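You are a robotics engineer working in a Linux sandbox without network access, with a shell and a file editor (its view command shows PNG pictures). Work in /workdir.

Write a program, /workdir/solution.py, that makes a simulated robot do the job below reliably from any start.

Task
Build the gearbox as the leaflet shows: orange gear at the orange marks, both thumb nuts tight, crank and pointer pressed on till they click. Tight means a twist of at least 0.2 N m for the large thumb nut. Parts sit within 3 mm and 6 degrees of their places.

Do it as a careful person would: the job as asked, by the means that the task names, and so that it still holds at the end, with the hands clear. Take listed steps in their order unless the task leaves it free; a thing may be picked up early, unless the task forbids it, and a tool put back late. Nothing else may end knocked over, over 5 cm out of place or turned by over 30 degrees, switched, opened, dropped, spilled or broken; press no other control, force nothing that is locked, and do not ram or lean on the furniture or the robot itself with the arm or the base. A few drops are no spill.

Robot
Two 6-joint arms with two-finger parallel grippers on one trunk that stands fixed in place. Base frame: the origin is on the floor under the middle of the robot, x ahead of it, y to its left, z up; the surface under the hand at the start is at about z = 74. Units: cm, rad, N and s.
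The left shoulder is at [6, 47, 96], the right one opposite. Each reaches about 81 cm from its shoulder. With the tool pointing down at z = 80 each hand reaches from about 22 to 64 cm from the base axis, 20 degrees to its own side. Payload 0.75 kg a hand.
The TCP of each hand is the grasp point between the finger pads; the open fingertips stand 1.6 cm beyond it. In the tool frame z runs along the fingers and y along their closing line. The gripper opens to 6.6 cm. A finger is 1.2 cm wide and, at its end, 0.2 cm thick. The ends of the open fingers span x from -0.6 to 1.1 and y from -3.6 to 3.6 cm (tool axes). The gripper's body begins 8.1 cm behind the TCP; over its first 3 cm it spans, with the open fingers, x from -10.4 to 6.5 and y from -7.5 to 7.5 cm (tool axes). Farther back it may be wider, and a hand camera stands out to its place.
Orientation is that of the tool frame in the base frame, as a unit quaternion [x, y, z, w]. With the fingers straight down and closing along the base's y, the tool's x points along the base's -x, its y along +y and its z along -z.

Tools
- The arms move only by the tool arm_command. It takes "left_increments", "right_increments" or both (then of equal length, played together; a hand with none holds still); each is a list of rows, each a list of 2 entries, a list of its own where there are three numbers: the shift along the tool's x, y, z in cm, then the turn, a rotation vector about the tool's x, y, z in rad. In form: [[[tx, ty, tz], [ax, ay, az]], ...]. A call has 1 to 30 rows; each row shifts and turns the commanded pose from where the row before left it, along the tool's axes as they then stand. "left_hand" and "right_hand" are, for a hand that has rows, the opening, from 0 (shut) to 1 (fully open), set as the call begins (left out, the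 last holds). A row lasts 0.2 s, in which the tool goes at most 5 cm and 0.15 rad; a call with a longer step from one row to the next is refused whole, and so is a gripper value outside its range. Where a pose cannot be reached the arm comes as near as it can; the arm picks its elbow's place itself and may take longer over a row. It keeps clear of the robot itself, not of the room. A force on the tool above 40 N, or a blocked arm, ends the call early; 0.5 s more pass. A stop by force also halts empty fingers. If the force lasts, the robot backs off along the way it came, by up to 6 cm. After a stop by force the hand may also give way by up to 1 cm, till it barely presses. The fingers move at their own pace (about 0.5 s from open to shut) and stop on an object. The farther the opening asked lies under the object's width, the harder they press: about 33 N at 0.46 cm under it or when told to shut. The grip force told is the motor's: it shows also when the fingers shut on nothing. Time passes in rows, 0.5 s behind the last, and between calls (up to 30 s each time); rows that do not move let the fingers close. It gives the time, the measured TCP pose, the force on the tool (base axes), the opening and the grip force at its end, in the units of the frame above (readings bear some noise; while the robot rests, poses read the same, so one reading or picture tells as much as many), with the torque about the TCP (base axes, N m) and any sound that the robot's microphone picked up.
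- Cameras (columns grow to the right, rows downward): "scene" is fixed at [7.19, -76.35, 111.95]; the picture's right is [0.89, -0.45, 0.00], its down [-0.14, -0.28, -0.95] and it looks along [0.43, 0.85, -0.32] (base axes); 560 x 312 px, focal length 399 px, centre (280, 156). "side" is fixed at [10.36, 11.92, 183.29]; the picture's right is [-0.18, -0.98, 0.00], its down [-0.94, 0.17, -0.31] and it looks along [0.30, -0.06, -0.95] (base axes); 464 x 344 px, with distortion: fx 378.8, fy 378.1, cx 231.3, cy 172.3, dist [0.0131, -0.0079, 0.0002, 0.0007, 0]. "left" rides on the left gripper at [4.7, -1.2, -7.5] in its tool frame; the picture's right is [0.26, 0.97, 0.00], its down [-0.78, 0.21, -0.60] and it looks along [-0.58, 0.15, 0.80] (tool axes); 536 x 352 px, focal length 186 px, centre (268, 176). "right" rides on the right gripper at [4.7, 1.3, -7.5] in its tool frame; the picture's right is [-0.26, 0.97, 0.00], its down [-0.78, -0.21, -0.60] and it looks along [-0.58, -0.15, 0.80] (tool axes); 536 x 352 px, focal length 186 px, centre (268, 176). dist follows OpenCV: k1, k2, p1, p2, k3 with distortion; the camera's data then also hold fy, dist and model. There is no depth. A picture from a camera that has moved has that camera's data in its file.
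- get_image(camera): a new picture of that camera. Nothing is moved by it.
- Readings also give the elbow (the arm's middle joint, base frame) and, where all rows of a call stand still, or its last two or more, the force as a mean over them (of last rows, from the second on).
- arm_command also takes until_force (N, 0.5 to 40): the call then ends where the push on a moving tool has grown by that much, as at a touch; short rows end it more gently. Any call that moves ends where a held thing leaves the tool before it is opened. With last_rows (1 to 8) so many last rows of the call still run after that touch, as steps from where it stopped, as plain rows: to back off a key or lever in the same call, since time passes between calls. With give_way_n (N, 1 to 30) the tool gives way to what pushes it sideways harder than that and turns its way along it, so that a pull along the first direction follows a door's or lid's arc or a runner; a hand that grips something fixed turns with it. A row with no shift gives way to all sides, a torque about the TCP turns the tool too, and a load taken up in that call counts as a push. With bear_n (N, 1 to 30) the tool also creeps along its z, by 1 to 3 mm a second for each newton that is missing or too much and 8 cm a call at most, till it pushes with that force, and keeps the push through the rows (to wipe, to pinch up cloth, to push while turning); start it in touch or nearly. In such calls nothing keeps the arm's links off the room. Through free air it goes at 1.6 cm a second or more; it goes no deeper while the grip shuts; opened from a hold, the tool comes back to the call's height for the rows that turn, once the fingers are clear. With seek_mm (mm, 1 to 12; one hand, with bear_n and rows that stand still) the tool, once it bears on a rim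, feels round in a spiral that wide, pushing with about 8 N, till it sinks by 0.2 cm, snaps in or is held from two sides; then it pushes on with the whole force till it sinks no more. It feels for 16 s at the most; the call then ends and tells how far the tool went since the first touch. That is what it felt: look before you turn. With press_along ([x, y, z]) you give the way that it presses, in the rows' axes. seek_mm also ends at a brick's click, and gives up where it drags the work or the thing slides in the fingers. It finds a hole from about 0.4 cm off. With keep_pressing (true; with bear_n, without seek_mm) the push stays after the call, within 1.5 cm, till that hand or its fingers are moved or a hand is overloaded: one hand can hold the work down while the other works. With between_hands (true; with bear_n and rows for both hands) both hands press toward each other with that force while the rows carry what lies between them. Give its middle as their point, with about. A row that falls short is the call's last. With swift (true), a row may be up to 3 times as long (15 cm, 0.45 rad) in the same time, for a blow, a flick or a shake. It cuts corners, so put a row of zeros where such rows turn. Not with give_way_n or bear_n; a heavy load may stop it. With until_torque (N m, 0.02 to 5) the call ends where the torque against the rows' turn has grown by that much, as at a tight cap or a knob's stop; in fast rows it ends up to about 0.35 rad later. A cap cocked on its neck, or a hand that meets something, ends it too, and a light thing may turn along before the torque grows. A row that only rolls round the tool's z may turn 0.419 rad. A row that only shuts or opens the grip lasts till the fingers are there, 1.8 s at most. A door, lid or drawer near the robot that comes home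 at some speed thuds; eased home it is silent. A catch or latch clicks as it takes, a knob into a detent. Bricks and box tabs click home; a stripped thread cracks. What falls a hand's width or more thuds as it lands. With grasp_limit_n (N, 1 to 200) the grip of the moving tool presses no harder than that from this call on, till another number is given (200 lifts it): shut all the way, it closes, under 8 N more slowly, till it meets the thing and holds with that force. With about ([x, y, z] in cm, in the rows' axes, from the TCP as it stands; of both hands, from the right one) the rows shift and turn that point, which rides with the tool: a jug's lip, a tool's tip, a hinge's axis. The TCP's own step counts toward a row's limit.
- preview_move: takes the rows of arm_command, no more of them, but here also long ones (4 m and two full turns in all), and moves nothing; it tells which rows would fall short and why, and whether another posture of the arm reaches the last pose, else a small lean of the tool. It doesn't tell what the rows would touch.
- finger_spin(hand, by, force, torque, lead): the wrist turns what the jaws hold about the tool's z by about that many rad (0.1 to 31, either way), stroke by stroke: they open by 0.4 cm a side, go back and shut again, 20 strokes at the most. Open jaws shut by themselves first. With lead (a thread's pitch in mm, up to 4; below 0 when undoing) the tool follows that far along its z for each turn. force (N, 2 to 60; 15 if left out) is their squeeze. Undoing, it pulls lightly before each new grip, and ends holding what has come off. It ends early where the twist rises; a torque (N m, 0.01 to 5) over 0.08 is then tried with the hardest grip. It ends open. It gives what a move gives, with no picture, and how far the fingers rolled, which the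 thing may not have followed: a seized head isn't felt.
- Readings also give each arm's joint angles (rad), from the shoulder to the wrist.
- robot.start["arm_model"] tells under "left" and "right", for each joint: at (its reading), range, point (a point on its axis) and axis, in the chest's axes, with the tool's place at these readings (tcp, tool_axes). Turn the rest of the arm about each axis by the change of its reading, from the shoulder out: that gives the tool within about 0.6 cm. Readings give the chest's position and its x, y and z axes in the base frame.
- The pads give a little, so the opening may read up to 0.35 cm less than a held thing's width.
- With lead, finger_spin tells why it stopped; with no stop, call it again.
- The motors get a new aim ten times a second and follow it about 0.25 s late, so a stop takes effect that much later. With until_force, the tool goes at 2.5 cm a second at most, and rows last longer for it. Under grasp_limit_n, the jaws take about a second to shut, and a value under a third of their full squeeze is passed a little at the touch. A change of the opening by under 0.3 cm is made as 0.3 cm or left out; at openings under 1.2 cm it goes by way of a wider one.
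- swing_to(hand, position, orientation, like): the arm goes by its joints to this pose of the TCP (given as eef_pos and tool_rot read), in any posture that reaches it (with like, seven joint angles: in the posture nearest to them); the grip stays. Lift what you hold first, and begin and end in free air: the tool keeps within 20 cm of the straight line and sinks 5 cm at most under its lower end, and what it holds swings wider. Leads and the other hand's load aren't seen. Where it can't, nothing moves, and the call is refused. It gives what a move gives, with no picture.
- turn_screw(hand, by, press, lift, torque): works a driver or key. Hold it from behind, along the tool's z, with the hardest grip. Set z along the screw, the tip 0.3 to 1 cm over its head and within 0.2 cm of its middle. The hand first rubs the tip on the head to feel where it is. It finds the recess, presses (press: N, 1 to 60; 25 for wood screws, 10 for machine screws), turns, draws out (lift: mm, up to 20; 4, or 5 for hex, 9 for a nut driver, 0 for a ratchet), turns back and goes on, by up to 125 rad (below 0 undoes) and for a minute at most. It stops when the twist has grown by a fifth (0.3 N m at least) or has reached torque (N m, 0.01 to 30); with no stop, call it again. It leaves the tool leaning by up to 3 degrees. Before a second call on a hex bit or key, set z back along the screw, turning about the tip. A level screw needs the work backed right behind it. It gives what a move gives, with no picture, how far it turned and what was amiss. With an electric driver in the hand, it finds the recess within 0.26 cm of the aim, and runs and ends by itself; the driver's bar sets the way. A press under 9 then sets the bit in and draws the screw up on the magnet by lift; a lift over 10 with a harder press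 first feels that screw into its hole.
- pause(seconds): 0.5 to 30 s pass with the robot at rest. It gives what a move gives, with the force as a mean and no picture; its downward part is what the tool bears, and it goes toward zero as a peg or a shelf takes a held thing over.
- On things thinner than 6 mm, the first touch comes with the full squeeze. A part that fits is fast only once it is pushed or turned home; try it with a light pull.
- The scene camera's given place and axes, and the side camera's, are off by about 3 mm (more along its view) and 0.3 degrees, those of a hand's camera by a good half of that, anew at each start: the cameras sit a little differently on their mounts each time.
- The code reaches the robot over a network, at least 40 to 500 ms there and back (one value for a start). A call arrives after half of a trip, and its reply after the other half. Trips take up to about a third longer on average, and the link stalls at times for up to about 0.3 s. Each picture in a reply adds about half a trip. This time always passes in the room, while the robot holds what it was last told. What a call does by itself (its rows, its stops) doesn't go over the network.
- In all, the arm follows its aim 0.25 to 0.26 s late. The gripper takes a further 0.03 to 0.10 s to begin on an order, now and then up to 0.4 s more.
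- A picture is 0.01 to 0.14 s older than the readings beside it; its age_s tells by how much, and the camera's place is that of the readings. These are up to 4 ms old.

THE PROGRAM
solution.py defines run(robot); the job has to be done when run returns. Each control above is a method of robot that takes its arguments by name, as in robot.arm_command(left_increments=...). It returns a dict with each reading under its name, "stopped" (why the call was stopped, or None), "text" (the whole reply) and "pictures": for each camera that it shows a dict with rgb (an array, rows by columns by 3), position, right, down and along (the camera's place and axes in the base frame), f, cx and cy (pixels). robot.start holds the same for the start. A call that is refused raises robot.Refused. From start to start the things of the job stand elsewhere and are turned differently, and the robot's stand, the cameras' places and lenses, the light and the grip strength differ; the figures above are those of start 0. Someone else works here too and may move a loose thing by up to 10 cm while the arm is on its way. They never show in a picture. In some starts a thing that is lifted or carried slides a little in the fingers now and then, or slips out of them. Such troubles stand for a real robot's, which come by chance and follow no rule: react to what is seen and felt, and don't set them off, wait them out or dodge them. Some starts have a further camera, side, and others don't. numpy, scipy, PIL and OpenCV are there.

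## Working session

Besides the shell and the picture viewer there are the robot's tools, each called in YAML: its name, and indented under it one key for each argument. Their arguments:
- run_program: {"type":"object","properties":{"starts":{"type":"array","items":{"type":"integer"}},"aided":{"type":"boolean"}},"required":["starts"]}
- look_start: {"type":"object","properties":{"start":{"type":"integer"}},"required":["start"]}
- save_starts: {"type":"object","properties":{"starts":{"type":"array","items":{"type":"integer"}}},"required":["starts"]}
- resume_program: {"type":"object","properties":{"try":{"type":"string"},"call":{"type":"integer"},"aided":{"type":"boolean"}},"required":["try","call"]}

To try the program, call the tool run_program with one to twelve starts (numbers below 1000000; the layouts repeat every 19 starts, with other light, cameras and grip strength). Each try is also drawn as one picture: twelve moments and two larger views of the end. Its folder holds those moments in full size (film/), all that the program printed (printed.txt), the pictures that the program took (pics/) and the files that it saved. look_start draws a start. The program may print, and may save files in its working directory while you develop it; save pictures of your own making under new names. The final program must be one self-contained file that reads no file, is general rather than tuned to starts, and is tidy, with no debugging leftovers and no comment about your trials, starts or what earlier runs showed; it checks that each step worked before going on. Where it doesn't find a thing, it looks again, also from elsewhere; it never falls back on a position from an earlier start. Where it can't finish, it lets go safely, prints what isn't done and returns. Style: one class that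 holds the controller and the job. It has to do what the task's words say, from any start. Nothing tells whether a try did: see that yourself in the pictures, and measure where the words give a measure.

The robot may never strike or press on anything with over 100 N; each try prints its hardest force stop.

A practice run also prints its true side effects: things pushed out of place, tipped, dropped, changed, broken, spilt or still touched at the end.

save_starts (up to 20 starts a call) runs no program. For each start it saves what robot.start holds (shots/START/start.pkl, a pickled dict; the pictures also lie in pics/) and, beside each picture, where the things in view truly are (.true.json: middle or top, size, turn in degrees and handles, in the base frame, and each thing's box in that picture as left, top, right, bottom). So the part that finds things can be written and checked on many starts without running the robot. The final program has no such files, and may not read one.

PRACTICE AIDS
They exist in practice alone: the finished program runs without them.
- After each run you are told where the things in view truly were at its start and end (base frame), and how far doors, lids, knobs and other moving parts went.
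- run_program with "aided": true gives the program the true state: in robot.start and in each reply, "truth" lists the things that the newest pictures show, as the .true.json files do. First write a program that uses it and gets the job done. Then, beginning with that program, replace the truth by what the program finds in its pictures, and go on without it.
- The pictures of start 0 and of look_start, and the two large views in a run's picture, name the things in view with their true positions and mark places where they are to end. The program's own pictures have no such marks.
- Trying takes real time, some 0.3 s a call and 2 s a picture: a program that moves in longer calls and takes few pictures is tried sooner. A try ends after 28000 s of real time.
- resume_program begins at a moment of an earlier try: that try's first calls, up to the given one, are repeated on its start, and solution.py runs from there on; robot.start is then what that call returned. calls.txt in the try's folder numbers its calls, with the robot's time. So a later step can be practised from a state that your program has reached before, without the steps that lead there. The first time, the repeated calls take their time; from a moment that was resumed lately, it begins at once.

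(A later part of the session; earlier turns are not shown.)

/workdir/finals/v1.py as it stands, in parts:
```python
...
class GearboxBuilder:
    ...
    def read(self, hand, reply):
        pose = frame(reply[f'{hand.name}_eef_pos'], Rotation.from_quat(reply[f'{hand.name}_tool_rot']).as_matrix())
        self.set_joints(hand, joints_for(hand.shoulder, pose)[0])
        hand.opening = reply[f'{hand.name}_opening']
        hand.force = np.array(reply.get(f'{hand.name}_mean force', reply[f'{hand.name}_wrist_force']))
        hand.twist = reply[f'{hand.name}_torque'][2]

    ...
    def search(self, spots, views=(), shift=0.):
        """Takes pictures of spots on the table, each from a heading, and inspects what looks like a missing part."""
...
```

run_program:
  starts: [172,173,174,175,176,177,178,179,180,181,182,183]
  aided: true

```text
start 172: the program ran to its end; ended at 4266 s after 2082 calls; force stops 0; side effects: gb bearing3 on the floor; picture: runs/050_start172/film.png
truly, at the start (base frame, cm): gearbox base middle [46.0, 6.3, 79.0], turned -82.0 degrees; orange gear shaft middle [61.0, 43.3, 78.6], turned -111.0 degrees; blue gear shaft middle [39.5, 27.3, 78.2], turned -11.0 degrees; yellow gear shaft middle [39.3, 46.4, 77.8], turned 96.0 degrees; green gear shaft middle [63.9, 34.1, 78.6], turned 0.0 degrees; red-sealed bearing middle [44.4, -14.3, 75.3], turned -85.0 degrees; red-sealed bearing middle [44.9, -19.3, 75.3], turned -85.0 degrees; red-sealed bearing middle [45.3, -24.3, 75.3], turned -85.0 degrees; red-sealed bearing middle [45.7, -29.3, 75.3], turned -85.0 degrees; red-sealed bearing middle [38.3, -14.9, 75.3], turned -85.0 degrees; red-sealed bearing middle [38.7, -19.8, 75.3], turned -85.0 degrees; red-sealed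 bearing middle [39.1, -24.8, 75.3], turned -85.0 degrees; red-sealed bearing middle [39.5, -29.8, 75.3], turned -85.0 degrees; bearing bridge middle [51.6, -23.8, 75.8], turned -85.0 degrees; pillar sleeve middle [28.9, 25.2, 76.5], turned 21.0 degrees; pillar sleeve middle [35.3, 9.0, 76.5], turned 74.0 degrees
truly, at the end (base frame, cm): gearbox base middle [45.8, 6.4, 79.0], turned -82.0 degrees; orange gear shaft middle [44.9, 12.4, 79.6], turned -131.0 degrees; blue gear shaft middle [45.5, 8.4, 78.9], turned -7.0 degrees; yellow gear shaft middle [46.1, 4.4, 78.8], turned 128.0 degrees; green gear shaft middle [46.5, 0.4, 79.7], turned -32.0 degrees; red-sealed bearing middle [44.9, 12.3, 76.0], turned 73.0 degrees; red-sealed bearing middle [46.1, 4.4, 76.0], turned -39.0 degrees; red-sealed bearing middle [44.9, 12.4, 82.0], turned -60.0 degrees; red-sealed bearing middle [21.5, -21.3, 0.4], turned 52.0 degrees; red-sealed bearing middle [45.5, 8.4, 76.0], turned -12.0 degrees; red-sealed bearing middle [46.6, 0.5, 76.0], turned -82.0 degrees; red-sealed bearing middle [45.5, 8.4, 82.0], turned 18.0 degrees; red-sealed bearing middle [46.0, 4.5, 82.0], turned -122.0 degrees; bearing bridge middle [45.7, 6.4, 81.6], turned -82.0 degrees; pillar sleeve middle [47.3, -3.7, 78.6], turned 26.0 degrees; pillar sleeve middle [44.3, 16.5, 78.6], turned 83.0 degrees
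[] calls 118 cpu 32 missing [] leaflet True
Setback: the bearing slipped out of the fingers; trying again.
Setback: the yellow gear slipped out of the fingers; trying again.
Setback: the bearing slipped out of the fingers; trying again.
Setback: the bearing slipped out of the fingers; trying again.
FAILED step 14  False
                        ~~~~~~~~~~~~^^^^^^^^^^^^^^^^^^^^^^^
  File "/tmp/gb.py", line 2200, in pick_up
    raise Unfinished(f'no {parts[0].name} was found')
gb.Unfinished: no bearing was found

Setback: the thumb nut slipped out of the fingers; trying again.
Setback: the thumb nut did not take the thread that way up; trying again.
Setback: the pointer slipped out of the fingers; trying again.
Setback: the crank is not where it was; trying again.
Setback: the crank slipped out of the fingers; trying again.
FAILED step 18 ), False
                        ~~~~~~~~~~~~^^^^^^^^^^^^^^^^^^^^^^^
  File "/tmp/gb.py", line 2200, in pick_up
    raise Unfinished(f'no {parts[0].name} was found')
gb.Unfinished: no crank was found

start 173: the program ran to its end; ended at 4132 s after 1937 calls; force stops 0; side effects: none; picture: runs/050_start173/film.png
truly, at the start (base frame, cm): gearbox base middle [48.1, -0.3, 79.0], turned -86.0 degrees; orange gear shaft middle [42.7, 35.1, 79.0], turned -158.0 degrees; blue gear shaft middle [49.1, 17.7, 78.2], turned -76.0 degrees; yellow gear shaft middle [30.9, 25.4, 77.8], turned -157.0 degrees; green gear shaft middle [65.0, 30.4, 78.6], turned 58.0 degrees; red-sealed bearing middle [49.5, -18.7, 75.3], turned -86.0 degrees; red-sealed bearing middle [49.9, -23.7, 75.3], turned -86.0 degrees; red-sealed bearing middle [50.2, -28.7, 75.3], turned -86.0 degrees; red-sealed bearing middle [50.6, -33.7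, 75.3], turned -86.0 degrees; red-sealed bearing middle [43.3, -19.1, 75.3], turned -86.0 degrees; red-sealed bearing middle [43.7, -24.1, 75.3], turned -86.0 degrees; red-sealed bearing middle [44.0, -29.1, 75.3], turned -86.0 degrees; red-sealed bearing middle [44.4, -34.1, 75.3], turned -86.0 degrees; bearing bridge middle [56.5, -28.3, 75.8], turned -86.0 degrees; pillar sleeve middle [56.1, 9.8, 76.5], turned -129.0 degrees; pillar sleeve middle [49.5, 35.0, 76.9], turned 76.0 degrees
truly, at the end (base frame, cm): gearbox base middle [47.8, -0.3, 79.0], turned -85.0 degrees; orange gear shaft middle [47.4, 5.6, 79.6], turned -144.0 degrees; blue gear shaft middle [47.7, 1.7, 78.8], turned -110.0 degrees; yellow gear shaft middle [48.0, -2.3, 78.9], turned 140.0 degrees; green gear shaft middle [48.3, -6.3, 79.7], turned -90.0 degrees; red-sealed bearing middle [47.4, 5.7, 76.0], turned -92.0 degrees; red-sealed bearing middle [48.0, -2.3, 76.0], turned -96.0 degrees; red-sealed bearing middle [47.4, 5.6, 82.0], turned -18.0 degrees; red-sealed bearing middle [55.1, -3.0, 75.3], turned -77.0 degrees; red-sealed bearing middle [47.7, 1.7, 76.0], turned -122.0 degrees; red-sealed bearing middle [48.3, -6.3, 76.0], turned 157.0 degrees; red-sealed bearing middle [47.7, 1.7, 82.1], turned -160.0 degrees; red-sealed bearing middle [48.0, -2.3, 82.1], turned 50.0 degrees; bearing bridge middle [47.8, -0.3, 81.6], turned -86.0 degrees; pillar sleeve middle [48.6, -10.5, 78.6], turned 49.0 degrees; large thumb nut middle [47.0, 9.9, 82.7], turned -20.0 degrees
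['OFF red-sealed bearing [0.8 0.5 0. ] tilt 0/0', 'OFF red-sealed bearing [0.8 0.5 0. ] tilt 0/0', 'OFF red-sealed bearing [0.9 0.5 0. ] tilt 1/0', 'OFF red-sealed bearing [ 0.9  0.5 -0.1] tilt 0/0', 'OFF red-sealed bearing [0.8 0.4 0. ] tilt 0/0', 'OFF red-sealed bearing [0.8 0.4 0. ] tilt 0/0', 'OFF bearing bridge [0.8 0.5 0.1] tilt 0/0'] calls 118 cpu 24 missing [] leaflet True
Setback: the green gear slipped out of the fingers; trying again.
Setback: the bridge slipped out of the fingers; trying again.
Setback: the bearing slipped out of the fingers; trying again.
Setback: the bearing slipped out of the fingers; trying again.
FAILED step 14  False
                        ~~~~~~~~~~~~^^^^^^^^^^^^^^^^^^^^^^^
  File "/tmp/gb.py", line 2200, in pick_up
    raise Unfinished(f'no {parts[0].name} was found')
gb.Unfinished: no bearing was found

Setback: the thumb nut slipped out of the fingers; trying again.
Setback: the pointer slipped out of the fingers; trying again.
Setback: the pointer is not where it was; trying again.
Setback: the fingers did not get to the pointer; trying again.
Setback: the pointer is not where it was; trying again.
Setback: the crank slipped out of the fingers; trying again.

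start 174: the program ran to its end; ended at 1928 s after 941 calls; force stops 0; side effects: none; picture: runs/050_start174/film.png
truly, at the start (base frame, cm): gearbox base middle [48.7, 4.9, 79.0], turned -109.0 degrees; orange gear shaft middle [37.9, 38.6, 78.6], turned 120.0 degrees; blue gear shaft middle [62.2, 35.8, 77.8], turned -36.0 degrees; yellow gear shaft middle [33.2, 26.2, 77.8], turned -35.0 degrees; green gear shaft middle [54.3, 54.8, 78.6], turned 179.0 degrees; red-sealed bearing middle [50.0, -13.6, 75.3], turned -90.0 degrees; red-sealed bearing middle [50.0, -18.6, 75.3], turned -90.0 degrees; red-sealed bearing middle [49.9, -23.6, 75.3], turned -90.0 degrees; red-sealed bearing middle [49.9, -28.6, 75.3], turned -90.0 degrees; red-sealed bearing middle [43.8, -13.5, 75.3], turned -90.0 degrees; red-sealed bearing middle [43.8, -18.5, 75.3], turned -90.0 degrees; red-sealed bearing middle [43.7, -23.5, 75.3], turned -90.0 degrees; red-sealed bearing middle [43.7, -28.5, 75.3], turned -90.0 degrees; bearing bridge middle [56.2, -23.6, 75.8], turned -90.0 degrees; pillar sleeve middle [46.3, 42.6, 76.9], turned 174.0 degrees; pillar sleeve middle [50.5, 43.1, 76.9], turned 75.0 degrees
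truly, at the end (base frame, cm): gearbox base middle [48.6, 4.9, 79.0], turned -109.0 degrees; orange gear shaft middle [50.6, 10.5, 79.7], turned 149.0 degrees; blue gear shaft middle [49.3, 6.8, 78.8], turned -62.0 degrees; yellow gear shaft middle [47.9, 3.1, 78.9], turned -33.0 degrees; green gear shaft middle [46.7, -0.8, 79.8], turned 121.0 degrees; red-sealed bearing middle [50.6, 10.6, 76.1], turned 47.0 degrees; red-sealed bearing middle [48.0, 3.0, 76.1], turned -28.0 degrees; red-sealed bearing middle [49.9, -23.6, 75.3], turned -90.0 degrees; red-sealed bearing middle [49.9, -28.6, 75.3], turned -90.0 degrees; red-sealed bearing middle [49.3, 6.8, 76.0], turned -70.0 degrees; red-sealed bearing middle [46.7, -0.7, 76.1], turned -104.0 degrees; red-sealed bearing middle [43.7, -23.5, 75.3], turned -90.0 degrees; red-sealed bearing middle [43.7, -28.5, 75.3], turned -90.0 degrees; bearing bridge middle [56.2, -23.6, 75.8], turned -90.0 degrees; pillar sleeve middle [42.9, -5.2, 78.6], turned 125.0 degrees; pillar sleeve middle [51.9, 14.6, 78.6], turned 25.0 degrees
[] calls 115 cpu 26 missing [] leaflet True
Setback: the bearing is not where it was; trying again.
Setback: the orange gear slipped out of the fingers; trying again.
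Setback: the yellow gear slipped out of the fingers; trying again.
Setback: the sleeve slipped out of the fingers; trying again.
FAILED step 9 , False
                        ~~~~~~~~~~~~^^^^^^^^^^^^^^^^^^^^^^^
  File "/tmp/gb.py", line 2200, in pick_up
    raise Unfinished(f'no {parts[0].name} was found')
gb.Unfinished: no sleeve was found

start 175: the program ran to its end; ended at 1127 s after 618 calls; force stops 0; side effects: gb gear3 on the floor; picture: runs/050_start175/film.png
truly, at the start (base frame, cm): gearbox base middle [45.6, 6.7, 79.0], turned -89.0 degrees; orange gear shaft middle [54.7, 8.9, 78.6], turned 100.0 degrees; blue gear shaft middle [33.3, 10.1, 77.8], turned -148.0 degrees; yellow gear shaft middle [57.3, 40.8, 78.2], turned 178.0 degrees; green gear shaft middle [41.1, 56.3, 78.6], turned -128.0 degrees; red-sealed bearing middle [47.0, -12.6, 75.3], turned -94.0 degrees; red-sealed bearing middle [46.6, -17.5, 75.3], turned -94.0 degrees; red-sealed bearing middle [46.3, -22.5, 75.3], turned -94.0 degrees; red-sealed bearing middle [45.9, -27.5, 75.3], turned -94.0 degrees; red-sealed bearing middle [40.8, -12.1, 75.3], turned -94.0 degrees; red-sealed bearing middle [40.5, -17.1, 75.3], turned -94.0 degrees; red-sealed bearing middle [40.1, -22.1, 75.3], turned -94.0 degrees; red-sealed bearing middle [39.7, -27.0, 75.3], turned -94.0 degrees; bearing bridge middle [52.5, -23.0, 75.8], turned -94.0 degrees; pillar sleeve middle [28.5, 28.8, 76.5], turned 40.0 degrees; pillar sleeve middle [61.4, 33.6, 76.5], turned 51.0 degrees
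truly, at the end (base frame, cm): gearbox base middle [45.5, 6.7, 79.0], turned -89.0 degrees; orange gear shaft middle [45.5, 12.6, 79.8], turned 98.0 degrees; blue gear shaft middle [45.5, 8.7, 78.9], turned -141.0 degrees; yellow gear shaft middle [45.5, 4.7, 78.9], turned 145.0 degrees; green gear shaft middle [9.5, 37.9, 3.0], turned 160.0 degrees; red-sealed bearing middle [45.4, 8.7, 76.0], turned -68.0 degrees; red-sealed bearing middle [45.5, 4.7, 76.0], turned -173.0 degrees; red-sealed bearing middle [46.3, -22.5, 75.3], turned -94.0 degrees; red-sealed bearing middle [45.9, -27.5, 75.3], turned -94.0 degrees; red-sealed bearing middle [45.4, 12.7, 76.1], turned 78.0 degrees; red-sealed bearing middle [45.6, 0.7, 76.2], turned -96.0 degrees; red-sealed bearing middle [40.1, -22.0, 75.3], turned -94.0 degrees; red-sealed bearing middle [39.7, -27.0, 75.3], turned -94.0 degrees; bearing bridge middle [52.5, -23.0, 75.8], turned -94.0 degrees; pillar sleeve middle [28.5, 28.8, 76.5], turned 40.0 degrees; pillar sleeve middle [61.4, 33.6, 76.5], turned 51.0 degrees
[] calls 118 cpu 27 missing [] leaflet True
Setback: the green gear slipped out of the fingers; trying again.
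FAILED step 7 lse
                        ~~~~~~~~~~~~^^^^^^^^^^^^^^^^^^^^^^^
  File "/tmp/gb.py", line 2200, in pick_up
    raise Unfinished(f'no {parts[0].name} was found')
gb.Unfinished: no green gear was found

start 176: the program ran to its end; ended at 3630 s after 1917 calls; force stops 0; side effects: none; picture: runs/050_start176/film.png
truly, at the start (base frame, cm): gearbox base middle [46.2, 1.4, 79.0], turned -91.0 degrees; orange gear shaft middle [56.0, 33.6, 79.0], turned 0.0 degrees; blue gear shaft middle [35.6, 18.0, 77.8], turned 173.0 degrees; yellow gear shaft middle [36.1, 9.6, 77.8], turned 166.0 degrees; green gear shaft middle [36.1, 37.8, 78.6], turned -24.0 degrees; red-sealed bearing middle [50.6, -18.5, 75.3], turned -93.0 degrees; red-sealed bearing middle [50.3, -23.5, 75.3], turned -93.0 degrees; red-sealed bearing middle [50.0, -28.5, 75.3], turned -93.0 degrees; red-sealed bearing middle [49.7, -33.5, 75.3], turned -93.0 degrees; red-sealed bearing middle [44.4, -18.2, 75.3], turned -93.0 degrees; red-sealed bearing middle [44.1, -23.2, 75.3], turned -93.0 degrees; red-sealed bearing middle [43.8, -28.1, 75.3], turned -93.0 degrees; red-sealed bearing middle [43.5, -33.1, 75.3], turned -93.0 degrees; bearing bridge middle [56.3, -28.9, 75.8], turned -93.0 degrees; pillar sleeve middle [64.0, 31.5, 76.5], turned -28.0 degrees; pillar sleeve middle [34.8, -6.4, 76.5], turned 58.0 degrees
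truly, at the end (base frame, cm): gearbox base middle [45.9, 1.3, 79.0], turned -93.0 degrees; orange gear shaft middle [46.2, 7.3, 79.6], turned -36.0 degrees; blue gear shaft middle [46.0, 3.3, 78.8], turned 178.0 degrees; yellow gear shaft middle [45.8, -0.7, 78.9], turned -118.0 degrees; green gear shaft middle [45.6, -4.5, 79.7], turned 0.0 degrees; red-sealed bearing middle [46.0, 3.3, 76.0], turned -129.0 degrees; red-sealed bearing middle [45.6, -4.7, 76.1], turned 153.0 degrees; red-sealed bearing middle [46.0, 3.3, 82.0], turned -139.0 degrees; red-sealed bearing middle [37.0, -4.7, 75.3], turned -12.0 degrees; red-sealed bearing middle [46.2, 7.3, 76.0], turned -120.0 degrees; red-sealed bearing middle [45.8, -0.7, 76.0], turned -87.0 degrees; red-sealed bearing middle [46.2, 7.3, 82.0], turned -25.0 degrees; red-sealed bearing middle [45.8, -0.7, 82.0], turned 10.0 degrees; bearing bridge middle [45.9, 1.3, 81.6], turned -93.0 degrees; pillar sleeve middle [45.4, -8.9, 78.6], turned -62.0 degrees; pillar sleeve middle [46.3, 11.5, 78.6], turned 69.0 degrees
['OFF red-sealed bearing [-0.3 -0.9 -0. ] tilt 0/0', 'OFF red-sealed bearing [-0.4 -0.9 -0.1] tilt 0/0', 'OFF red-sealed bearing [-0.4 -0.8 -0. ] tilt 0/0', 'OFF pillar sleeve [ 0.4 -0.9 -0. ] tilt 0/0', 'OFF bearing bridge [-0.4 -0.9  0. ] tilt 1/0'] calls 120 cpu 27 missing [] leaflet True
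Setback: the bearing slipped out of the fingers; trying again.
Setback: the yellow gear slipped out of the fingers; trying again.
Setback: the bearing slipped out of the fingers; trying again.
Setback: the bearing slipped out of the fingers; trying again.
FAILED step 14  False
                        ~~~~~~~~~~~~^^^^^^^^^^^^^^^^^^^^^^^
  File "/tmp/gb.py", line 2200, in pick_up
    raise Unfinished(f'no {parts[0].name} was found')
gb.Unfinished: no bearing was found

Setback: the thumb nut slipped out of the fingers; trying again.
Setback: the pointer slipped out of the fingers; trying again.
Setback: the crank slipped out of the fingers; trying again.

start 177: the program ran to its end; ended at 1518 s after 845 calls; force stops 0; side effects: none; picture: runs/050_start177/film.png
truly, at the start (base frame, cm): gearbox base middle [53.3, 15.2, 79.0], turned -88.0 degrees; orange gear shaft middle [60.3, 54.3, 79.0], turned 146.0 degrees; blue gear shaft middle [61.0, 39.0, 78.2], turned 172.0 degrees; yellow gear shaft middle [41.3, 61.4, 77.8], turned 2.0 degrees; green gear shaft middle [42.1, 26.5, 78.6], turned 54.0 degrees; red-sealed bearing middle [55.0, -3.2, 75.3], turned -89.0 degrees; red-sealed bearing middle [55.1, -8.2, 75.3], turned -89.0 degrees; red-sealed bearing middle [55.2, -13.2, 75.3], turned -89.0 degrees; red-sealed bearing middle [55.3, -18.2, 75.3], turned -89.0 degrees; red-sealed bearing middle [48.8, -3.3, 75.3], turned -89.0 degrees; red-sealed bearing middle [48.9, -8.3, 75.3], turned -89.0 degrees; red-sealed bearing middle [49.0, -13.3, 75.3], turned -89.0 degrees; red-sealed bearing middle [49.1, -18.3, 75.3], turned -89.0 degrees; bearing bridge middle [61.5, -13.1, 75.8], turned -89.0 degrees; pillar sleeve middle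 [33.5, 31.3, 76.5], turned -36.0 degrees; pillar sleeve middle [53.0, 65.2, 76.5], turned -28.0 degrees
truly, at the end (base frame, cm): 
['OFF pillar sleeve [-0.8  0.5  0. ] tilt 0/0', 'OFF yellow gear shaft [-0.9  0.3  0.1] tilt 1/0', 'MISSING green gear shaft [42.1, 26.5, 78.6] t0'] calls 121 cpu 28 missing [] leaflet True
Setback: the green gear slipped out of the fingers; trying again.
Setback: the sleeve slipped out of the fingers; trying again.
Setback: the fingers did not get to the sleeve; trying again.
Setback: the fingers missed the sleeve; trying again.
Setback: the bridge slipped out of the fingers; trying again.
Setback: the fingers did not get to the bridge; trying again.
FAILED step 10 0, .3)])
    ~~~~~~~~~~~~~~^^^^^^
  File "/tmp/gb.py", line 1905, in rearrange
    raise Unfinished(f'the {part.name} cannot be taken as it lies')
gb.Unfinished: the bridge cannot be taken as it lies

start 178: the program ran to its end; ended at 4146 s after 1787 calls; force stops 0; side effects: none; picture: runs/050_start178/film.png
truly, at the start (base frame, cm): gearbox base middle [50.3, 0.4, 79.0], turned -68.0 degrees; orange gear shaft middle [67.2, 41.7, 78.6], turned -104.0 degrees; blue gear shaft middle [32.6, 1.5, 77.8], turned 67.0 degrees; yellow gear shaft middle [56.4, 22.1, 78.2], turned 27.0 degrees; green gear shaft middle [31.2, 31.1, 78.6], turned -41.0 degrees; red-sealed bearing middle [48.5, -18.5, 75.3], turned -87.0 degrees; red-sealed bearing middle [48.8, -23.5, 75.3], turned -87.0 degrees; red-sealed bearing middle [49.1, -28.5, 75.3], turned -87.0 degrees; red-sealed bearing middle [49.4, -33.5, 75.3], turned -87.0 degrees; red-sealed bearing middle [42.3, -18.9, 75.3], turned -87.0 degrees; red-sealed bearing middle [42.6, -23.9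, 75.3], turned -87.0 degrees; red-sealed bearing middle [42.9, -28.9, 75.3], turned -87.0 degrees; red-sealed bearing middle [43.2, -33.9, 75.3], turned -87.0 degrees; bearing bridge middle [55.4, -28.1, 75.8], turned -87.0 degrees; pillar sleeve middle [66.8, 24.2, 76.5], turned -118.0 degrees; pillar sleeve middle [37.3, 8.8, 76.5], turned -8.0 degrees
truly, at the end (base frame, cm): gearbox base middle [49.8, 0.2, 79.0], turned -67.0 degrees; orange gear shaft middle [47.5, 5.7, 79.6], turned -113.0 degrees; blue gear shaft middle [49.1, 2.0, 78.8], turned 67.0 degrees; yellow gear shaft middle [50.6, -1.7, 78.8], turned 4.0 degrees; green gear shaft middle [52.2, -5.4, 79.7], turned 82.0 degrees; red-sealed bearing middle [47.5, 5.7, 76.0], turned -14.0 degrees; red-sealed bearing middle [50.6, -1.7, 76.0], turned -123.0 degrees; red-sealed bearing middle [47.5, 5.7, 82.0], turned -174.0 degrees; red-sealed bearing middle [50.6, -1.7, 82.0], turned -107.0 degrees; red-sealed bearing middle [49.1, 2.0, 76.0], turned -32.0 degrees; red-sealed bearing middle [52.2, -5.4, 76.0], turned 167.0 degrees; red-sealed bearing middle [49.1, 2.0, 82.0], turned -136.0 degrees; red-sealed bearing middle [52.2, -5.4, 82.0], turned -84.0 degrees; bearing bridge middle [49.8, 0.2, 81.6], turned -67.0 degrees; pillar sleeve middle [53.8, -9.2, 78.6], turned -134.0 degrees; pillar sleeve middle [45.9, 9.5, 78.6], turned 1.0 degrees
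['OFF red-sealed bearing [-0.2 -0.9  0.1] tilt 0/0', 'OFF pillar sleeve [ 1.  -1.  -0.1] tilt 1/0', 'OFF bearing bridge [-0.2 -1.   0.1] tilt 1/0', 'OFF orange gear shaft [ 1.2 -0.8 -0. ] tilt 0/0', 'OFF yellow gear shaft [ 0.9 -0.7  0. ] tilt 1/0', 'OFF green gear shaft [ 1.  -0.3 -0.2] tilt 1/0'] calls 114 cpu 29 missing [] leaflet True
Setback: the bearing slipped out of the fingers; trying again.
Setback: the green gear slipped out of the fingers; trying again.
Setback: the bearing slipped out of the fingers; trying again.
Setback: the bearing slipped out of the fingers; trying again.
Setback: the thumb nut slipped out of the fingers; trying again.
Setback: the thumb nut did not go over its stud; trying again.
Setback: the thumb nut did not take the thread that way up; trying again.
Setback: the pointer slipped out of the fingers; trying again.
FAILED step 17 , .3)])
    ~~~~~~~~~~~~~~^^^^^^
  File "/tmp/gb.py", line 1905, in rearrange
    raise Unfinished(f'the {part.name} cannot be taken as it lies')
gb.Unfinished: the pointer cannot be taken as it lies

Setback: the crank slipped out of the fingers; trying again.
Setback: the fingers did not get to the crank; trying again.
Setback: the fingers did not get to the crank; trying again.
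Setback: the fingers did not get to the crank; trying again.

start 179: the program ran to its end; ended at 2918 s after 1590 calls; force stops 0; side effects: none; picture: runs/050_start179/film.png
truly, at the start (base frame, cm): gearbox base middle [49.8, -1.1, 79.0], turned -81.0 degrees; orange gear shaft middle [32.1, 22.3, 78.6], turned 34.0 degrees; blue gear shaft middle [36.8, 6.2, 77.8], turned 50.0 degrees; yellow gear shaft middle [64.9, 35.5, 77.8], turned 116.0 degrees; green gear shaft middle [57.5, 23.1, 79.0], turned 108.0 degrees; red-sealed bearing middle [50.3, -18.4, 75.3], turned -89.0 degrees; red-sealed bearing middle [50.4, -23.4, 75.3], turned -89.0 degrees; red-sealed bearing middle [50.4, -28.4, 75.3], turned -89.0 degrees; red-sealed bearing middle [50.5, -33.4, 75.3], turned -89.0 degrees; red-sealed bearing middle [44.1, -18.5, 75.3], turned -89.0 degrees; red-sealed bearing middle [44.2, -23.5, 75.3], turned -89.0 degrees; red-sealed bearing middle [44.2, -28.5, 75.3], turned -89.0 degrees; red-sealed bearing middle [44.3, -33.5, 75.3], turned -89.0 degrees; bearing bridge middle [56.7, -28.3, 75.8], turned -89.0 degrees; pillar sleeve middle [40.0, 27.5, 76.9], turned 57.0 degrees; pillar sleeve middle [31.6, 37.2, 76.5], turned 85.0 degrees
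truly, at the end (base frame, cm): gearbox base middle [49.5, -1.2, 79.0], turned -80.0 degrees; orange gear shaft middle [48.5, 4.8, 79.7], turned 26.0 degrees; blue gear shaft middle [49.2, 0.8, 78.8], turned 52.0 degrees; yellow gear shaft middle [49.9, -3.1, 78.8], turned 71.0 degrees; green gear shaft middle [50.4, -7.1, 79.7], turned -87.0 degrees; red-sealed bearing middle [48.5, 4.8, 76.0], turned -129.0 degrees; red-sealed bearing middle [49.9, -3.1, 76.0], turned -92.0 degrees; red-sealed bearing middle [48.5, 4.7, 82.0], turned -108.0 degrees; red-sealed bearing middle [62.3, -0.9, 74.4], turned -72.0 degrees; red-sealed bearing middle [49.2, 0.8, 76.0], turned -141.0 degrees; red-sealed bearing middle [50.5, -7.1, 76.0], turned 159.0 degrees; red-sealed bearing middle [49.2, 0.8, 82.0], turned -132.0 degrees; red-sealed bearing middle [49.8, -3.1, 82.0], turned 17.0 degrees; bearing bridge middle [49.5, -1.2, 81.6], turned -80.0 degrees; pillar sleeve middle [47.8, 8.9, 78.6], turned 38.0 degrees; pillar sleeve middle [51.2, -11.3, 78.6], turned 46.0 degrees
[] calls 120 cpu 29 missing [] leaflet True
Setback: the green gear slipped out of the fingers; trying again.
Setback: the bearing slipped out of the fingers; trying again.
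Setback: the bearing slipped out of the fingers; trying again.
FAILED step 14 , .3)])
    ~~~~~~~~~~~~~~^^^^^^
  File "/tmp/gb.py", line 1905, in rearrange
    raise Unfinished(f'the {part.name} cannot be taken as it lies')
gb.Unfinished: the bearing cannot be taken as it lies

Setback: the thumb nut slipped out of the fingers; trying again.
Setback: the pointer slipped out of the fingers; trying again.
Setback: the crank slipped out of the fingers; trying again.
Setback: the crank is not where it was; trying again.

start 180: the program ran to its end; ended at 1186 s after 514 calls; force stops 0; side effects: gb gear2 on the floor; picture: runs/050_start180/film.png
truly, at the start (base frame, cm): gearbox base middle [45.4, -6.2, 79.0], turned -87.0 degrees; orange gear shaft middle [55.5, 16.7, 79.0], turned -62.0 degrees; blue gear shaft middle [34.4, -2.0, 77.8], turned 96.0 degrees; yellow gear shaft middle [33.2, 23.2, 77.8], turned -67.0 degrees; green gear shaft middle [42.8, 40.7, 78.6], turned -139.0 degrees; red-sealed bearing middle [49.6, -23.3, 75.3], turned -92.0 degrees; red-sealed bearing middle [49.4, -28.3, 75.3], turned -92.0 degrees; red-sealed bearing middle [49.3, -33.2, 75.3], turned -92.0 degrees; red-sealed bearing middle [49.2, -38.2, 75.3], turned -92.0 degrees; red-sealed bearing middle [43.4, -23.1, 75.3], turned -92.0 degrees; red-sealed bearing middle [43.2, -28.1, 75.3], turned -92.0 degrees; red-sealed bearing middle [43.1, -33.1, 75.3], turned -92.0 degrees; red-sealed bearing middle [43.0, -38.1, 75.3], turned -92.0 degrees; bearing bridge middle [55.6, -33.4, 75.8], turned -92.0 degrees; pillar sleeve middle [51.2, 28.1, 76.9], turned -70.0 degrees; pillar sleeve middle [51.6, 42.2, 76.5], turned -120.0 degrees
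truly, at the end (base frame, cm): gearbox base middle [45.4, -6.2, 79.0], turned -87.0 degrees; orange gear shaft middle [45.0, -0.4, 79.7], turned -75.0 degrees; blue gear shaft middle [45.3, -4.2, 78.9], turned -9.0 degrees; yellow gear shaft middle [12.0, -19.2, 6.5], turned 138.0 degrees; green gear shaft middle [42.8, 40.7, 78.6], turned -139.0 degrees; red-sealed bearing middle [45.3, -4.2, 76.0], turned -142.0 degrees; red-sealed bearing middle [45.7, -12.2, 76.0], turned 176.0 degrees; red-sealed bearing middle [49.3, -33.3, 75.3], turned -91.0 degrees; red-sealed bearing middle [49.1, -38.3, 75.3], turned -91.0 degrees; red-sealed bearing middle [45.1, -0.2, 76.1], turned -97.0 degrees; red-sealed bearing middle [45.5, -8.2, 76.0], turned -142.0 degrees; red-sealed bearing middle [43.1, -33.1, 75.3], turned -91.0 degrees; red-sealed bearing middle [42.9, -38.1, 75.3], turned -91.0 degrees; bearing bridge middle [55.6, -33.4, 75.8], turned -91.0 degrees; pillar sleeve middle [51.2, 28.1, 76.9], turned -70.0 degrees; pillar sleeve middle [51.6, 42.2, 76.5], turned -120.0 degrees
[] calls 120 cpu 25 missing [] leaflet True
Setback: the blue gear is not where it was; trying again.
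Setback: the yellow gear slipped out of the fingers; trying again.
FAILED step 6 se
                        ~~~~~~~~~~~~^^^^^^^^^^^^^^^^^^^^^^^
  File "/tmp/gb.py", line 2200, in pick_up
    raise Unfinished(f'no {parts[0].name} was found')
gb.Unfinished: no yellow gear was found

start 181: the program ran to its end; ended at 9071 s after 4608 calls; force stops 0; side effects: none; picture: runs/050_start181/film.png
truly, at the start (base frame, cm): gearbox base middle [44.8, 14.1, 79.0], turned -83.0 degrees; orange gear shaft middle [60.9, 50.9, 78.6], turned 21.0 degrees; blue gear shaft middle [69.3, 46.1, 77.8], turned -61.0 degrees; yellow gear shaft middle [34.6, 46.7, 77.8], turned -68.0 degrees; green gear shaft middle [32.2, 56.6, 78.6], turned 143.0 degrees; red-sealed bearing middle [48.8, -3.4, 75.3], turned -87.0 degrees; red-sealed bearing middle [49.0, -8.3, 75.3], turned -87.0 degrees; red-sealed bearing middle [49.2, -13.3, 75.3], turned -87.0 degrees; red-sealed bearing middle [49.5, -18.3, 75.3], turned -87.0 degrees; red-sealed bearing middle [42.6, -3.6, 75.3], turned -87.0 degrees; red-sealed bearing middle [42.8, -8.6, 75.3], turned -87.0 degrees; red-sealed bearing middle [43.1, -13.6, 75.3], turned -87.0 degrees; red-sealed bearing middle [43.3, -18.6, 75.3], turned -87.0 degrees; bearing bridge middle [55.5, -13.0, 75.8], turned -87.0 degrees; pillar sleeve middle [33.5, 19.3, 76.5], turned -11.0 degrees; pillar sleeve middle [54.0, 15.2, 76.5], turned 14.0 degrees
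truly, at the end (base frame, cm): gearbox base middle [47.3, 5.0, 79.0], turned -97.0 degrees; orange gear shaft middle [57.2, 5.9, 76.0], turned 59.0 degrees; blue gear shaft middle [47.7, 6.9, 78.9], turned -75.0 degrees; yellow gear shaft middle [53.6, 1.7, 76.7], turned -128.0 degrees; green gear shaft middle [46.5, -1.6, 79.1], turned 39.0 degrees; red-sealed bearing middle [47.6, 6.9, 76.1], turned -26.0 degrees; red-sealed bearing middle [46.6, -1.0, 76.0], turned -95.0 degrees; red-sealed bearing middle [52.9, -0.7, 75.3], turned -37.0 degrees; red-sealed bearing middle [48.8, -3.9, 76.5], turned 7.0 degrees; red-sealed bearing middle [48.1, 10.9, 76.0], turned -1.0 degrees; red-sealed bearing middle [47.1, 3.0, 76.0], turned -45.0 degrees; red-sealed bearing middle [60.0, 5.4, 75.3], turned 57.0 degrees; red-sealed bearing middle [46.8, -3.0, 80.1], turned -45.0 degrees; bearing bridge middle [57.1, -0.1, 76.3], turned -93.0 degrees; pillar sleeve middle [48.7, 15.0, 78.6], turned -12.0 degrees; pillar sleeve middle [46.1, -5.2, 78.6], turned -13.0 degrees
slipped out of the fingers; trying again.
FAILED step 12                                 ~~~~~^^^^^^
  File "/tmp/gb.py", line 2269, in fit
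    raise Unfinished(f'the {step.parts[0].name} could not be fitted')
gb.Unfinished: the bearing could not be fitted

Setback: the bearing slipped out of the fingers; trying again.
Setback: the bearing slipped out of the fingers; trying again.
Setback: the bearing is not where it was; trying again.
Setback: the bearing slipped out of the fingers; trying again.
Setback: the bearing is not where it was; trying again.
Setback: the bearing is not where it was; trying again.
Setback: the bearing slipped out of the fingers; trying again.
Setback: the bearing is not where it was; trying again.
The bearing does not sit right; trying again.
Setback: the bearing is not where it was; trying again.
Setback: the bearing is not where it was; trying again.
Setback: the bearing is not where it was; trying again.
Setback: the bearing is not where it was; trying again.
Setback: the bearing is not where it was; trying again.
FAILED step 14                                 ~~~~~^^^^^^
  File "/tmp/gb.py", line 2269, in fit
    raise Unfinished(f'the {step.parts[0].name} could not be fitted')
gb.Unfinished: the bearing could not be fitted

Setback: the thumb nut is not where it was; trying again.
Setback: the thumb nut slipped out of the fingers; trying again.
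Setback: the pointer slipped out of the fingers; trying again.
Setback: the fingers did not get to the pointer; trying again.
Setback: the fingers did not get to the pointer; trying again.
Setback: the fingers did not get to the pointer; trying again.
Setback: the pointer is not where it was; trying again.
Setback: the pointer is not where it was; trying again.
Setback: the pointer did not go over the shaft of the green gear; trying again.
Setback: the pointer is not where it was; trying again.
FAILED step 17                                 ~~~~~^^^^^^
  File "/tmp/gb.py", line 2269, in fit
    raise Unfinished(f'the {step.parts[0].name} could not be fitted')
gb.Unfinished: the pointer could not be fitted

Setback: the crank slipped out of the fingers; trying again.
Setback: the crank is not where it was; trying again.
Setback: the crank is not where it was; trying again.
FAILED step 18 ), False
                        ~~~~~~~~~~~~^^^^^^^^^^^^^^^^^^^^^^^
  File "/tmp/gb.py", line 2200, in pick_up
    raise Unfinished(f'no {parts[0].name} was found')
gb.Unfinished: no crank was found

start 182: the program ran to its end; ended at 2886 s after 1589 calls; force stops 0; side effects: none; picture: runs/050_start182/film.png
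truly, at the start (base frame, cm): gearbox base middle [53.9, 9.4, 79.0], turned -105.0 degrees; orange gear shaft middle [55.9, 55.4, 78.6], turned 139.0 degrees; blue gear shaft middle [58.4, 31.7, 78.2], turned 176.0 degrees; yellow gear shaft middle [44.2, 58.9, 77.8], turned 17.0 degrees; green gear shaft middle [39.1, 29.0, 78.6], turned 130.0 degrees; red-sealed bearing middle [54.0, -8.5, 75.3], turned -90.0 degrees; red-sealed bearing middle [54.0, -13.5, 75.3], turned -90.0 degrees; red-sealed bearing middle [54.0, -18.5, 75.3], turned -90.0 degrees; red-sealed bearing middle [54.0, -23.5, 75.3], turned -90.0 degrees; red-sealed bearing middle [47.8, -8.5, 75.3], turned -90.0 degrees; red-sealed bearing middle [47.8, -13.5, 75.3], turned -90.0 degrees; red-sealed bearing middle [47.8, -18.5, 75.3], turned -90.0 degrees; red-sealed bearing middle [47.8, -23.5, 75.3], turned -90.0 degrees; bearing bridge middle [60.3, -18.5, 75.8], turned -90.0 degrees; pillar sleeve middle [40.1, 20.5, 76.5], turned 83.0 degrees; pillar sleeve middle [41.5, 7.4, 76.5], turned -7.0 degrees
truly, at the end (base frame, cm): gearbox base middle [53.6, 9.6, 79.0], turned -104.0 degrees; orange gear shaft middle [55.0, 15.4, 79.6], turned -1.0 degrees; blue gear shaft middle [54.1, 11.5, 78.9], turned 162.0 degrees; yellow gear shaft middle [53.2, 7.6, 78.8], turned -45.0 degrees; green gear shaft middle [52.2, 3.7, 79.7], turned 163.0 degrees; red-sealed bearing middle [54.1, 11.5, 76.0], turned -39.0 degrees; red-sealed bearing middle [53.1, 7.6, 76.0], turned 15.0 degrees; red-sealed bearing middle [55.0, 15.4, 82.0], turned -22.0 degrees; red-sealed bearing middle [53.2, 7.6, 82.0], turned -7.0 degrees; red-sealed bearing middle [55.0, 15.4, 76.0], turned -34.0 degrees; red-sealed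 bearing middle [52.2, 3.7, 76.0], turned -96.0 degrees; red-sealed bearing middle [54.1, 11.5, 82.0], turned -7.0 degrees; red-sealed bearing middle [52.2, 3.7, 82.0], turned -99.0 degrees; bearing bridge middle [53.6, 9.5, 81.6], turned -104.0 degrees; pillar sleeve middle [56.1, 19.5, 78.6], turned 110.0 degrees; pillar sleeve middle [51.2, -0.4, 78.6], turned -25.0 degrees
['OFF red-sealed bearing [0.9 0.8 0.1] tilt 0/0', 'OFF red-sealed bearing [0.9 0.8 0.1] tilt 0/0', 'OFF red-sealed bearing [ 1.1  0.8 -0. ] tilt 0/0', 'OFF red-sealed bearing [1.1 0.8 0. ] tilt 0/0', 'OFF red-sealed bearing [ 0.8  0.7 -0. ] tilt 0/0', 'OFF red-sealed bearing [ 0.9  0.8 -0.1] tilt 0/0', 'OFF red-sealed bearing [0.9 0.7 0.1] tilt 0/0', 'OFF red-sealed bearing [0.9 0.7 0.1] tilt 0/0', 'OFF bearing bridge [0.9 0.8 0.2] tilt 1/0', 'OFF orange gear shaft [-0.2  0.9 -0. ] tilt 0/0', 'OFF blue gear shaft [ 0.4  1.  -0. ] tilt 0/0'] calls 114 cpu 25 missing [] leaflet True
Setback: the bearing slipped out of the fingers; trying again.
Setback: the orange gear slipped out of the fingers; trying again.
Setback: the green gear slipped out of the fingers; trying again.
Setback: the sleeve slipped out of the fingers; trying again.
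Setback: the bearing slipped out of the fingers; trying again.
Setback: the bearing is not where it was; trying again.
Setback: the bearing slipped out of the fingers; trying again.
Setback: the bearing slipped out of the fingers; trying again.
Setback: the thumb nut slipped out of the fingers; trying again.
FAILED step 16 .3)])
    ~~~~~~~~~~~~~~^^^^^^
  File "/tmp/gb.py", line 1905, in rearrange
    raise Unfinished(f'the {part.name} cannot be taken as it lies')
gb.Unfinished: the thumb nut cannot be taken as it lies

Setback: the pointer slipped out of the fingers; trying again.
FAILED step 17 , .3)])
    ~~~~~~~~~~~~~~^^^^^^
  File "/tmp/gb.py", line 1905, in rearrange
    raise Unfinished(f'the {part.name} cannot be taken as it lies')
gb.Unfinished: the pointer cannot be taken as it lies

Setback: the crank slipped out of the fingers; trying again.
FAILED step 18 20, .3)])
    ~~~~~~~~~~~~~~^^^^^^
  File "/tmp/gb.py", line 1905, in rearrange
    raise Unfinished(f'the {part.name} cannot be taken as it lies')
gb.Unfinished: the crank cannot be taken as it lies

start 183: the program ran to its end; ended at 1002 s after 520 calls; force stops 0; side effects: none; picture: runs/050_start183/film.png
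truly, at the start (base frame, cm): gearbox base middle [52.0, 5.0, 79.0], turned -90.0 degrees; orange gear shaft middle [68.6, 33.5, 78.6], turned 12.0 degrees; blue gear shaft middle [62.3, 14.6, 77.8], turned 53.0 degrees; yellow gear shaft middle [54.9, 27.2, 78.2], turned 92.0 degrees; green gear shaft middle [36.5, 25.6, 78.6], turned -31.0 degrees; red-sealed bearing middle [55.4, -13.8, 75.3], turned -93.0 degrees; red-sealed bearing middle [55.1, -18.8, 75.3], turned -93.0 degrees; red-sealed bearing middle [54.8, -23.8, 75.3], turned -93.0 degrees; red-sealed bearing middle [54.5, -28.8, 75.3], turned -93.0 degrees; red-sealed bearing middle [49.2, -13.5, 75.3], turned -93.0 degrees; red-sealed bearing middle [48.9, -18.5, 75.3], turned -93.0 degrees; red-sealed bearing middle [48.6, -23.5, 75.3], turned -93.0 degrees; red-sealed bearing middle [48.3, -28.4, 75.3], turned -93.0 degrees; bearing bridge middle [61.1, -24.2, 75.8], turned -93.0 degrees; pillar sleeve middle [36.0, 10.3, 76.5], turned -104.0 degrees; pillar sleeve middle [50.8, 53.1, 76.5], turned -132.0 degrees
truly, at the end (base frame, cm): gearbox base middle [51.7, 5.0, 79.0], turned -90.0 degrees; orange gear shaft middle [51.8, 11.0, 79.8], turned -13.0 degrees; blue gear shaft middle [51.8, 7.0, 78.9], turned 52.0 degrees; yellow gear shaft middle [51.6, 2.9, 78.9], turned 55.0 degrees; green gear shaft middle [65.8, 4.7, 77.0], turned 32.0 degrees; red-sealed bearing middle [51.8, 11.0, 76.1], turned 11.0 degrees; red-sealed bearing middle [51.7, 3.0, 76.1], turned -62.0 degrees; red-sealed bearing middle [54.8, -23.8, 75.3], turned -93.0 degrees; red-sealed bearing middle [54.5, -28.8, 75.3], turned -93.0 degrees; red-sealed bearing middle [51.7, 7.0, 76.0], turned -36.0 degrees; red-sealed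 bearing middle [51.7, -1.0, 76.1], turned -95.0 degrees; red-sealed bearing middle [48.6, -23.5, 75.3], turned -93.0 degrees; red-sealed bearing middle [48.3, -28.5, 75.3], turned -93.0 degrees; bearing bridge middle [61.1, -24.2, 75.8], turned -93.0 degrees; pillar sleeve middle [36.0, 10.3, 76.5], turned -104.0 degrees; pillar sleeve middle [50.8, 53.1, 76.5], turned -132.0 degrees
[] calls 139 cpu 49 missing [] leaflet True
Setback: the fingers missed the pointer.
Setback: the green gear slipped out of the fingers; trying again.
FAILED step 7 3)])
    ~~~~~~~~~~~~~~^^^^^^
  File "/tmp/gb.py", line 1905, in rearrange
    raise Unfinished(f'the {part.name} cannot be taken as it lies')
gb.Unfinished: the green gear cannot be taken as it lies
```

```bash
cd /workdir; cp finals/v1.py solution.py; python - <<'E'
import glob,re
for f in sorted(glob.glob('runs/0[345]*_start*/log.txt')):
    L=open(f).read().split('\n')
    for i,l in enumerate(L):
        if 'slipped out' in l and 'PRINT' in l:
            back=L[max(0,i-8):i]
            if any('DROP' in b for b in back): continue
            # distance in calls since TAKE
            k=i
            while k>0 and 'in hand' not in L[k] and 'TAKE' not in L[k]: k-=1
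            moves=[b for b in L[k:i] if ' move ' in b]
            last=[re.search(r'part \[([^\]]*)\]',b) for b in L[max(0,i-14):i]]
            last=[m.group(1) for m in last if m]
            why=[b[b.index('!!'):][:60] for b in back if '!!' in b]
            print(f.split('/')[1][:3],f.split('start')[1][:3],l.split('Setback: the ')[1].split(' slipped')[0],'since','TAKE' if 'TAKE' in L[k] else 'hand',len(moves),'last',last[-1:] ,why[-1:] and why[-1][14:50])
E
```

```text
037 87/ bearing since hand 6 last ['1.91 0.01 2.21']  stopped in row 20 (left hand): the 
037 87/ bridge since hand 0 last [' 11.16 -15.1    2.29']  stopped in row 4 (left hand): the h
037 91/ bearing since hand 11 last ['-5.79 -0.06  1.79']  stopped in row 14 (right hand): the
037 91/ bearing since hand 8 last ['-1.79 -0.25  1.84']  stopped in row 11 (right hand): the
037 91/ bridge since hand 0 last ['26.32  9.39  3.65']  stopped in row 8 (right hand): the 
037 93/ bearing since hand 0 last ['18.11 -3.64  3.51']  stopped in row 9 (right hand): the 
037 94/ bearing since hand 24 last ['-5.92 -0.1   1.75']  stopped in row 7 (right hand): the 
037 94/ bearing since hand 5 last ['-1.93 -0.08  1.8 ']  stopped in row 20 (right hand): the
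037 94/ bearing since hand 6 last ['6.05 0.09 1.95']  stopped in row 22 (right hand): the
037 95/ bearing since TAKE 4 last []  stopped in row 6 (right hand): the 
037 95/ bearing since hand 9 last ['-1.94  0.06  1.75']  stopped in row 10 (right hand): the
037 95/ bearing since hand 6 last ['6.05 0.09 1.9 ']  stopped in row 10 (right hand): the
037 95/ yellow gear since hand 0 last ['-31.08  29.21   2.5 ']  stopped in row 12 (left hand): the 
039 104 thumb nut since hand 1 last ['37.24  1.95  2.79']  stopped in row 6 (right hand): the 
039 105 bearing since hand 4 last ['-5.93 -0.07  1.77']  stopped in row 20 (left hand): the 
039 109 bearing since hand 13 last ['-1.72 -0.13  1.94']  stopped in row 13 (right hand): the
039 110 bearing since hand 0 last ['22.72 -4.07  3.34']  stopped in row 4 (right hand): the 
039 110 bearing since hand 5 last ['6.01 0.05 1.96']  stopped in row 17 (right hand): the
039 113 bearing since hand 6 last [' 6.09 -0.02  1.96']  stopped in row 22 (right hand): the
039 114 blue gear since TAKE 4 last []  stopped in row 7 (left hand): the h
039 114 bearing since hand 0 last ['26.59 -9.11  3.37']  stopped in row 21 (right hand): the
039 114 bearing since TAKE 5 last []  stopped in row 6 (left hand): the h
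040 116 thumb nut since hand 0 last ['38.08  0.7   3.08']  stopped in row 5 (right hand): the 
040 119 sleeve since hand 1 last [' -1.53 -13.78   1.97']  stopped in row 1 (left hand): the h
040 119 bearing since hand 0 last ['34.98  4.06  3.46']  stopped in row 4 (right hand): the 
040 120 bearing since hand 0 last ['23.27 -4.96  3.41']  stopped in row 13 (right hand): the
040 120 bearing since hand 0 last [' 12.59 -21.15   2.27']  stopped in row 6 (left hand): the h
040 120 thumb nut since hand 0 last [' 35.08 -11.06   2.42']  stopped in row 5 (right hand): the 
040 121 bearing since TAKE 4 last []  stopped in row 5 (right hand): the 
040 121 thumb nut since hand 0 last [' 19.52 -27.1    2.3 ']  stopped in row 9 (right hand): the 
040 122 bearing since hand 5 last ['-5.93 -0.06  1.8 ']  stopped in row 16 (right hand): the
040 125 bearing since TAKE 5 last []  stopped in row 3 (right hand): the 
040 127 blue gear since hand 0 last ['-38.64 -10.83   2.13']  stopped in row 7 (left hand): the h
040 131 bearing since hand 0 last ['17.39  2.55  3.51']  stopped in row 12 (right hand): the
040 132 bearing since hand 6 last ['-6.03 -0.03  2.02']  stopped in row 16 (right hand): the
040 132 bearing since hand 6 last [' 2.03 -0.01  2.06']  stopped in row 20 (right hand): the
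041 140 bridge since TAKE 4 last ['  4.14 -23.78  -0.09']  stopped in row 6 (left hand): the h
041 144 bridge since hand 0 last ['25.01 13.57  3.97']  stopped in row 4 (right hand): the 
043 149 bridge since hand 0 last [' 11.29 -11.39   2.51']  stopped in row 6 (left hand): the h
043 152 thumb nut since hand 0 last ['-10.11  -0.01  10.65']  stopped in row 15 (left hand): the 
049 170 bridge since hand 0 last ['29.71  6.51  3.6 ']  stopped in row 9 (right hand): the 
050 172 bearing since hand 7 last [' 2.04 -0.18  1.77']  stopped in row 9 (right hand): the 
050 174 orange gear since hand 0 last ['-28.51 -20.92   2.31']  stopped in row 18 (left hand): the 
050 176 bearing since hand 13 last ['-5.77 -0.07  1.7 ']  stopped in row 5 (right hand): the 
050 178 bearing since hand 4 last [' 5.99 -0.12  1.89']  stopped in row 22 (right hand): the
050 181 bearing since hand 45 last ['-3.46  0.63  9.23']  stopped in row 4 (left hand): the h
050 181 bearing since hand 10 last ['-4.47  1.42 10.96']  stopped in row 1 (left hand): the h
050 181 bearing since hand 0 last ['-6.1  -1.08 10.76']  stopped in row 5 (left hand): the h
050 181 bearing since hand 18 last ['-4.38  0.78 11.07']  stopped in row 1 (left hand): the h
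050 181 bearing since hand 6 last ['-4.34 -1.8  11.56']  stopped in row 7 (left hand): the h
050 181 bearing since hand 0 last ['-4.88 -0.03 10.69']  stopped in row 12 (left hand): the 
050 181 bearing since hand 0 last ['-4.38 -0.97 10.63']  stopped in row 11 (left hand): the 
050 181 bearing since hand 9 last ['-3.24  2.96 11.7 ']  stopped in row 4 (left hand): the h
050 181 thumb nut since hand 0 last ['35.07  5.36  2.67']  stopped in row 7 (right hand): the 
050 182 bearing since hand 0 last [' 17.7  -13.92   2.64']  stopped in row 7 (left hand): the h
050 182 orange gear since hand 0 last ['-45.23  -9.47   2.53']  stopped in row 5 (left hand): the h
050 182 sleeve since hand 0 last [' -7.36 -16.02   2.38']  stopped in row 6 (left hand): the h
050 182 bearing since hand 0 last ['33.37  2.25  3.59']  stopped in row 21 (right hand): the
```

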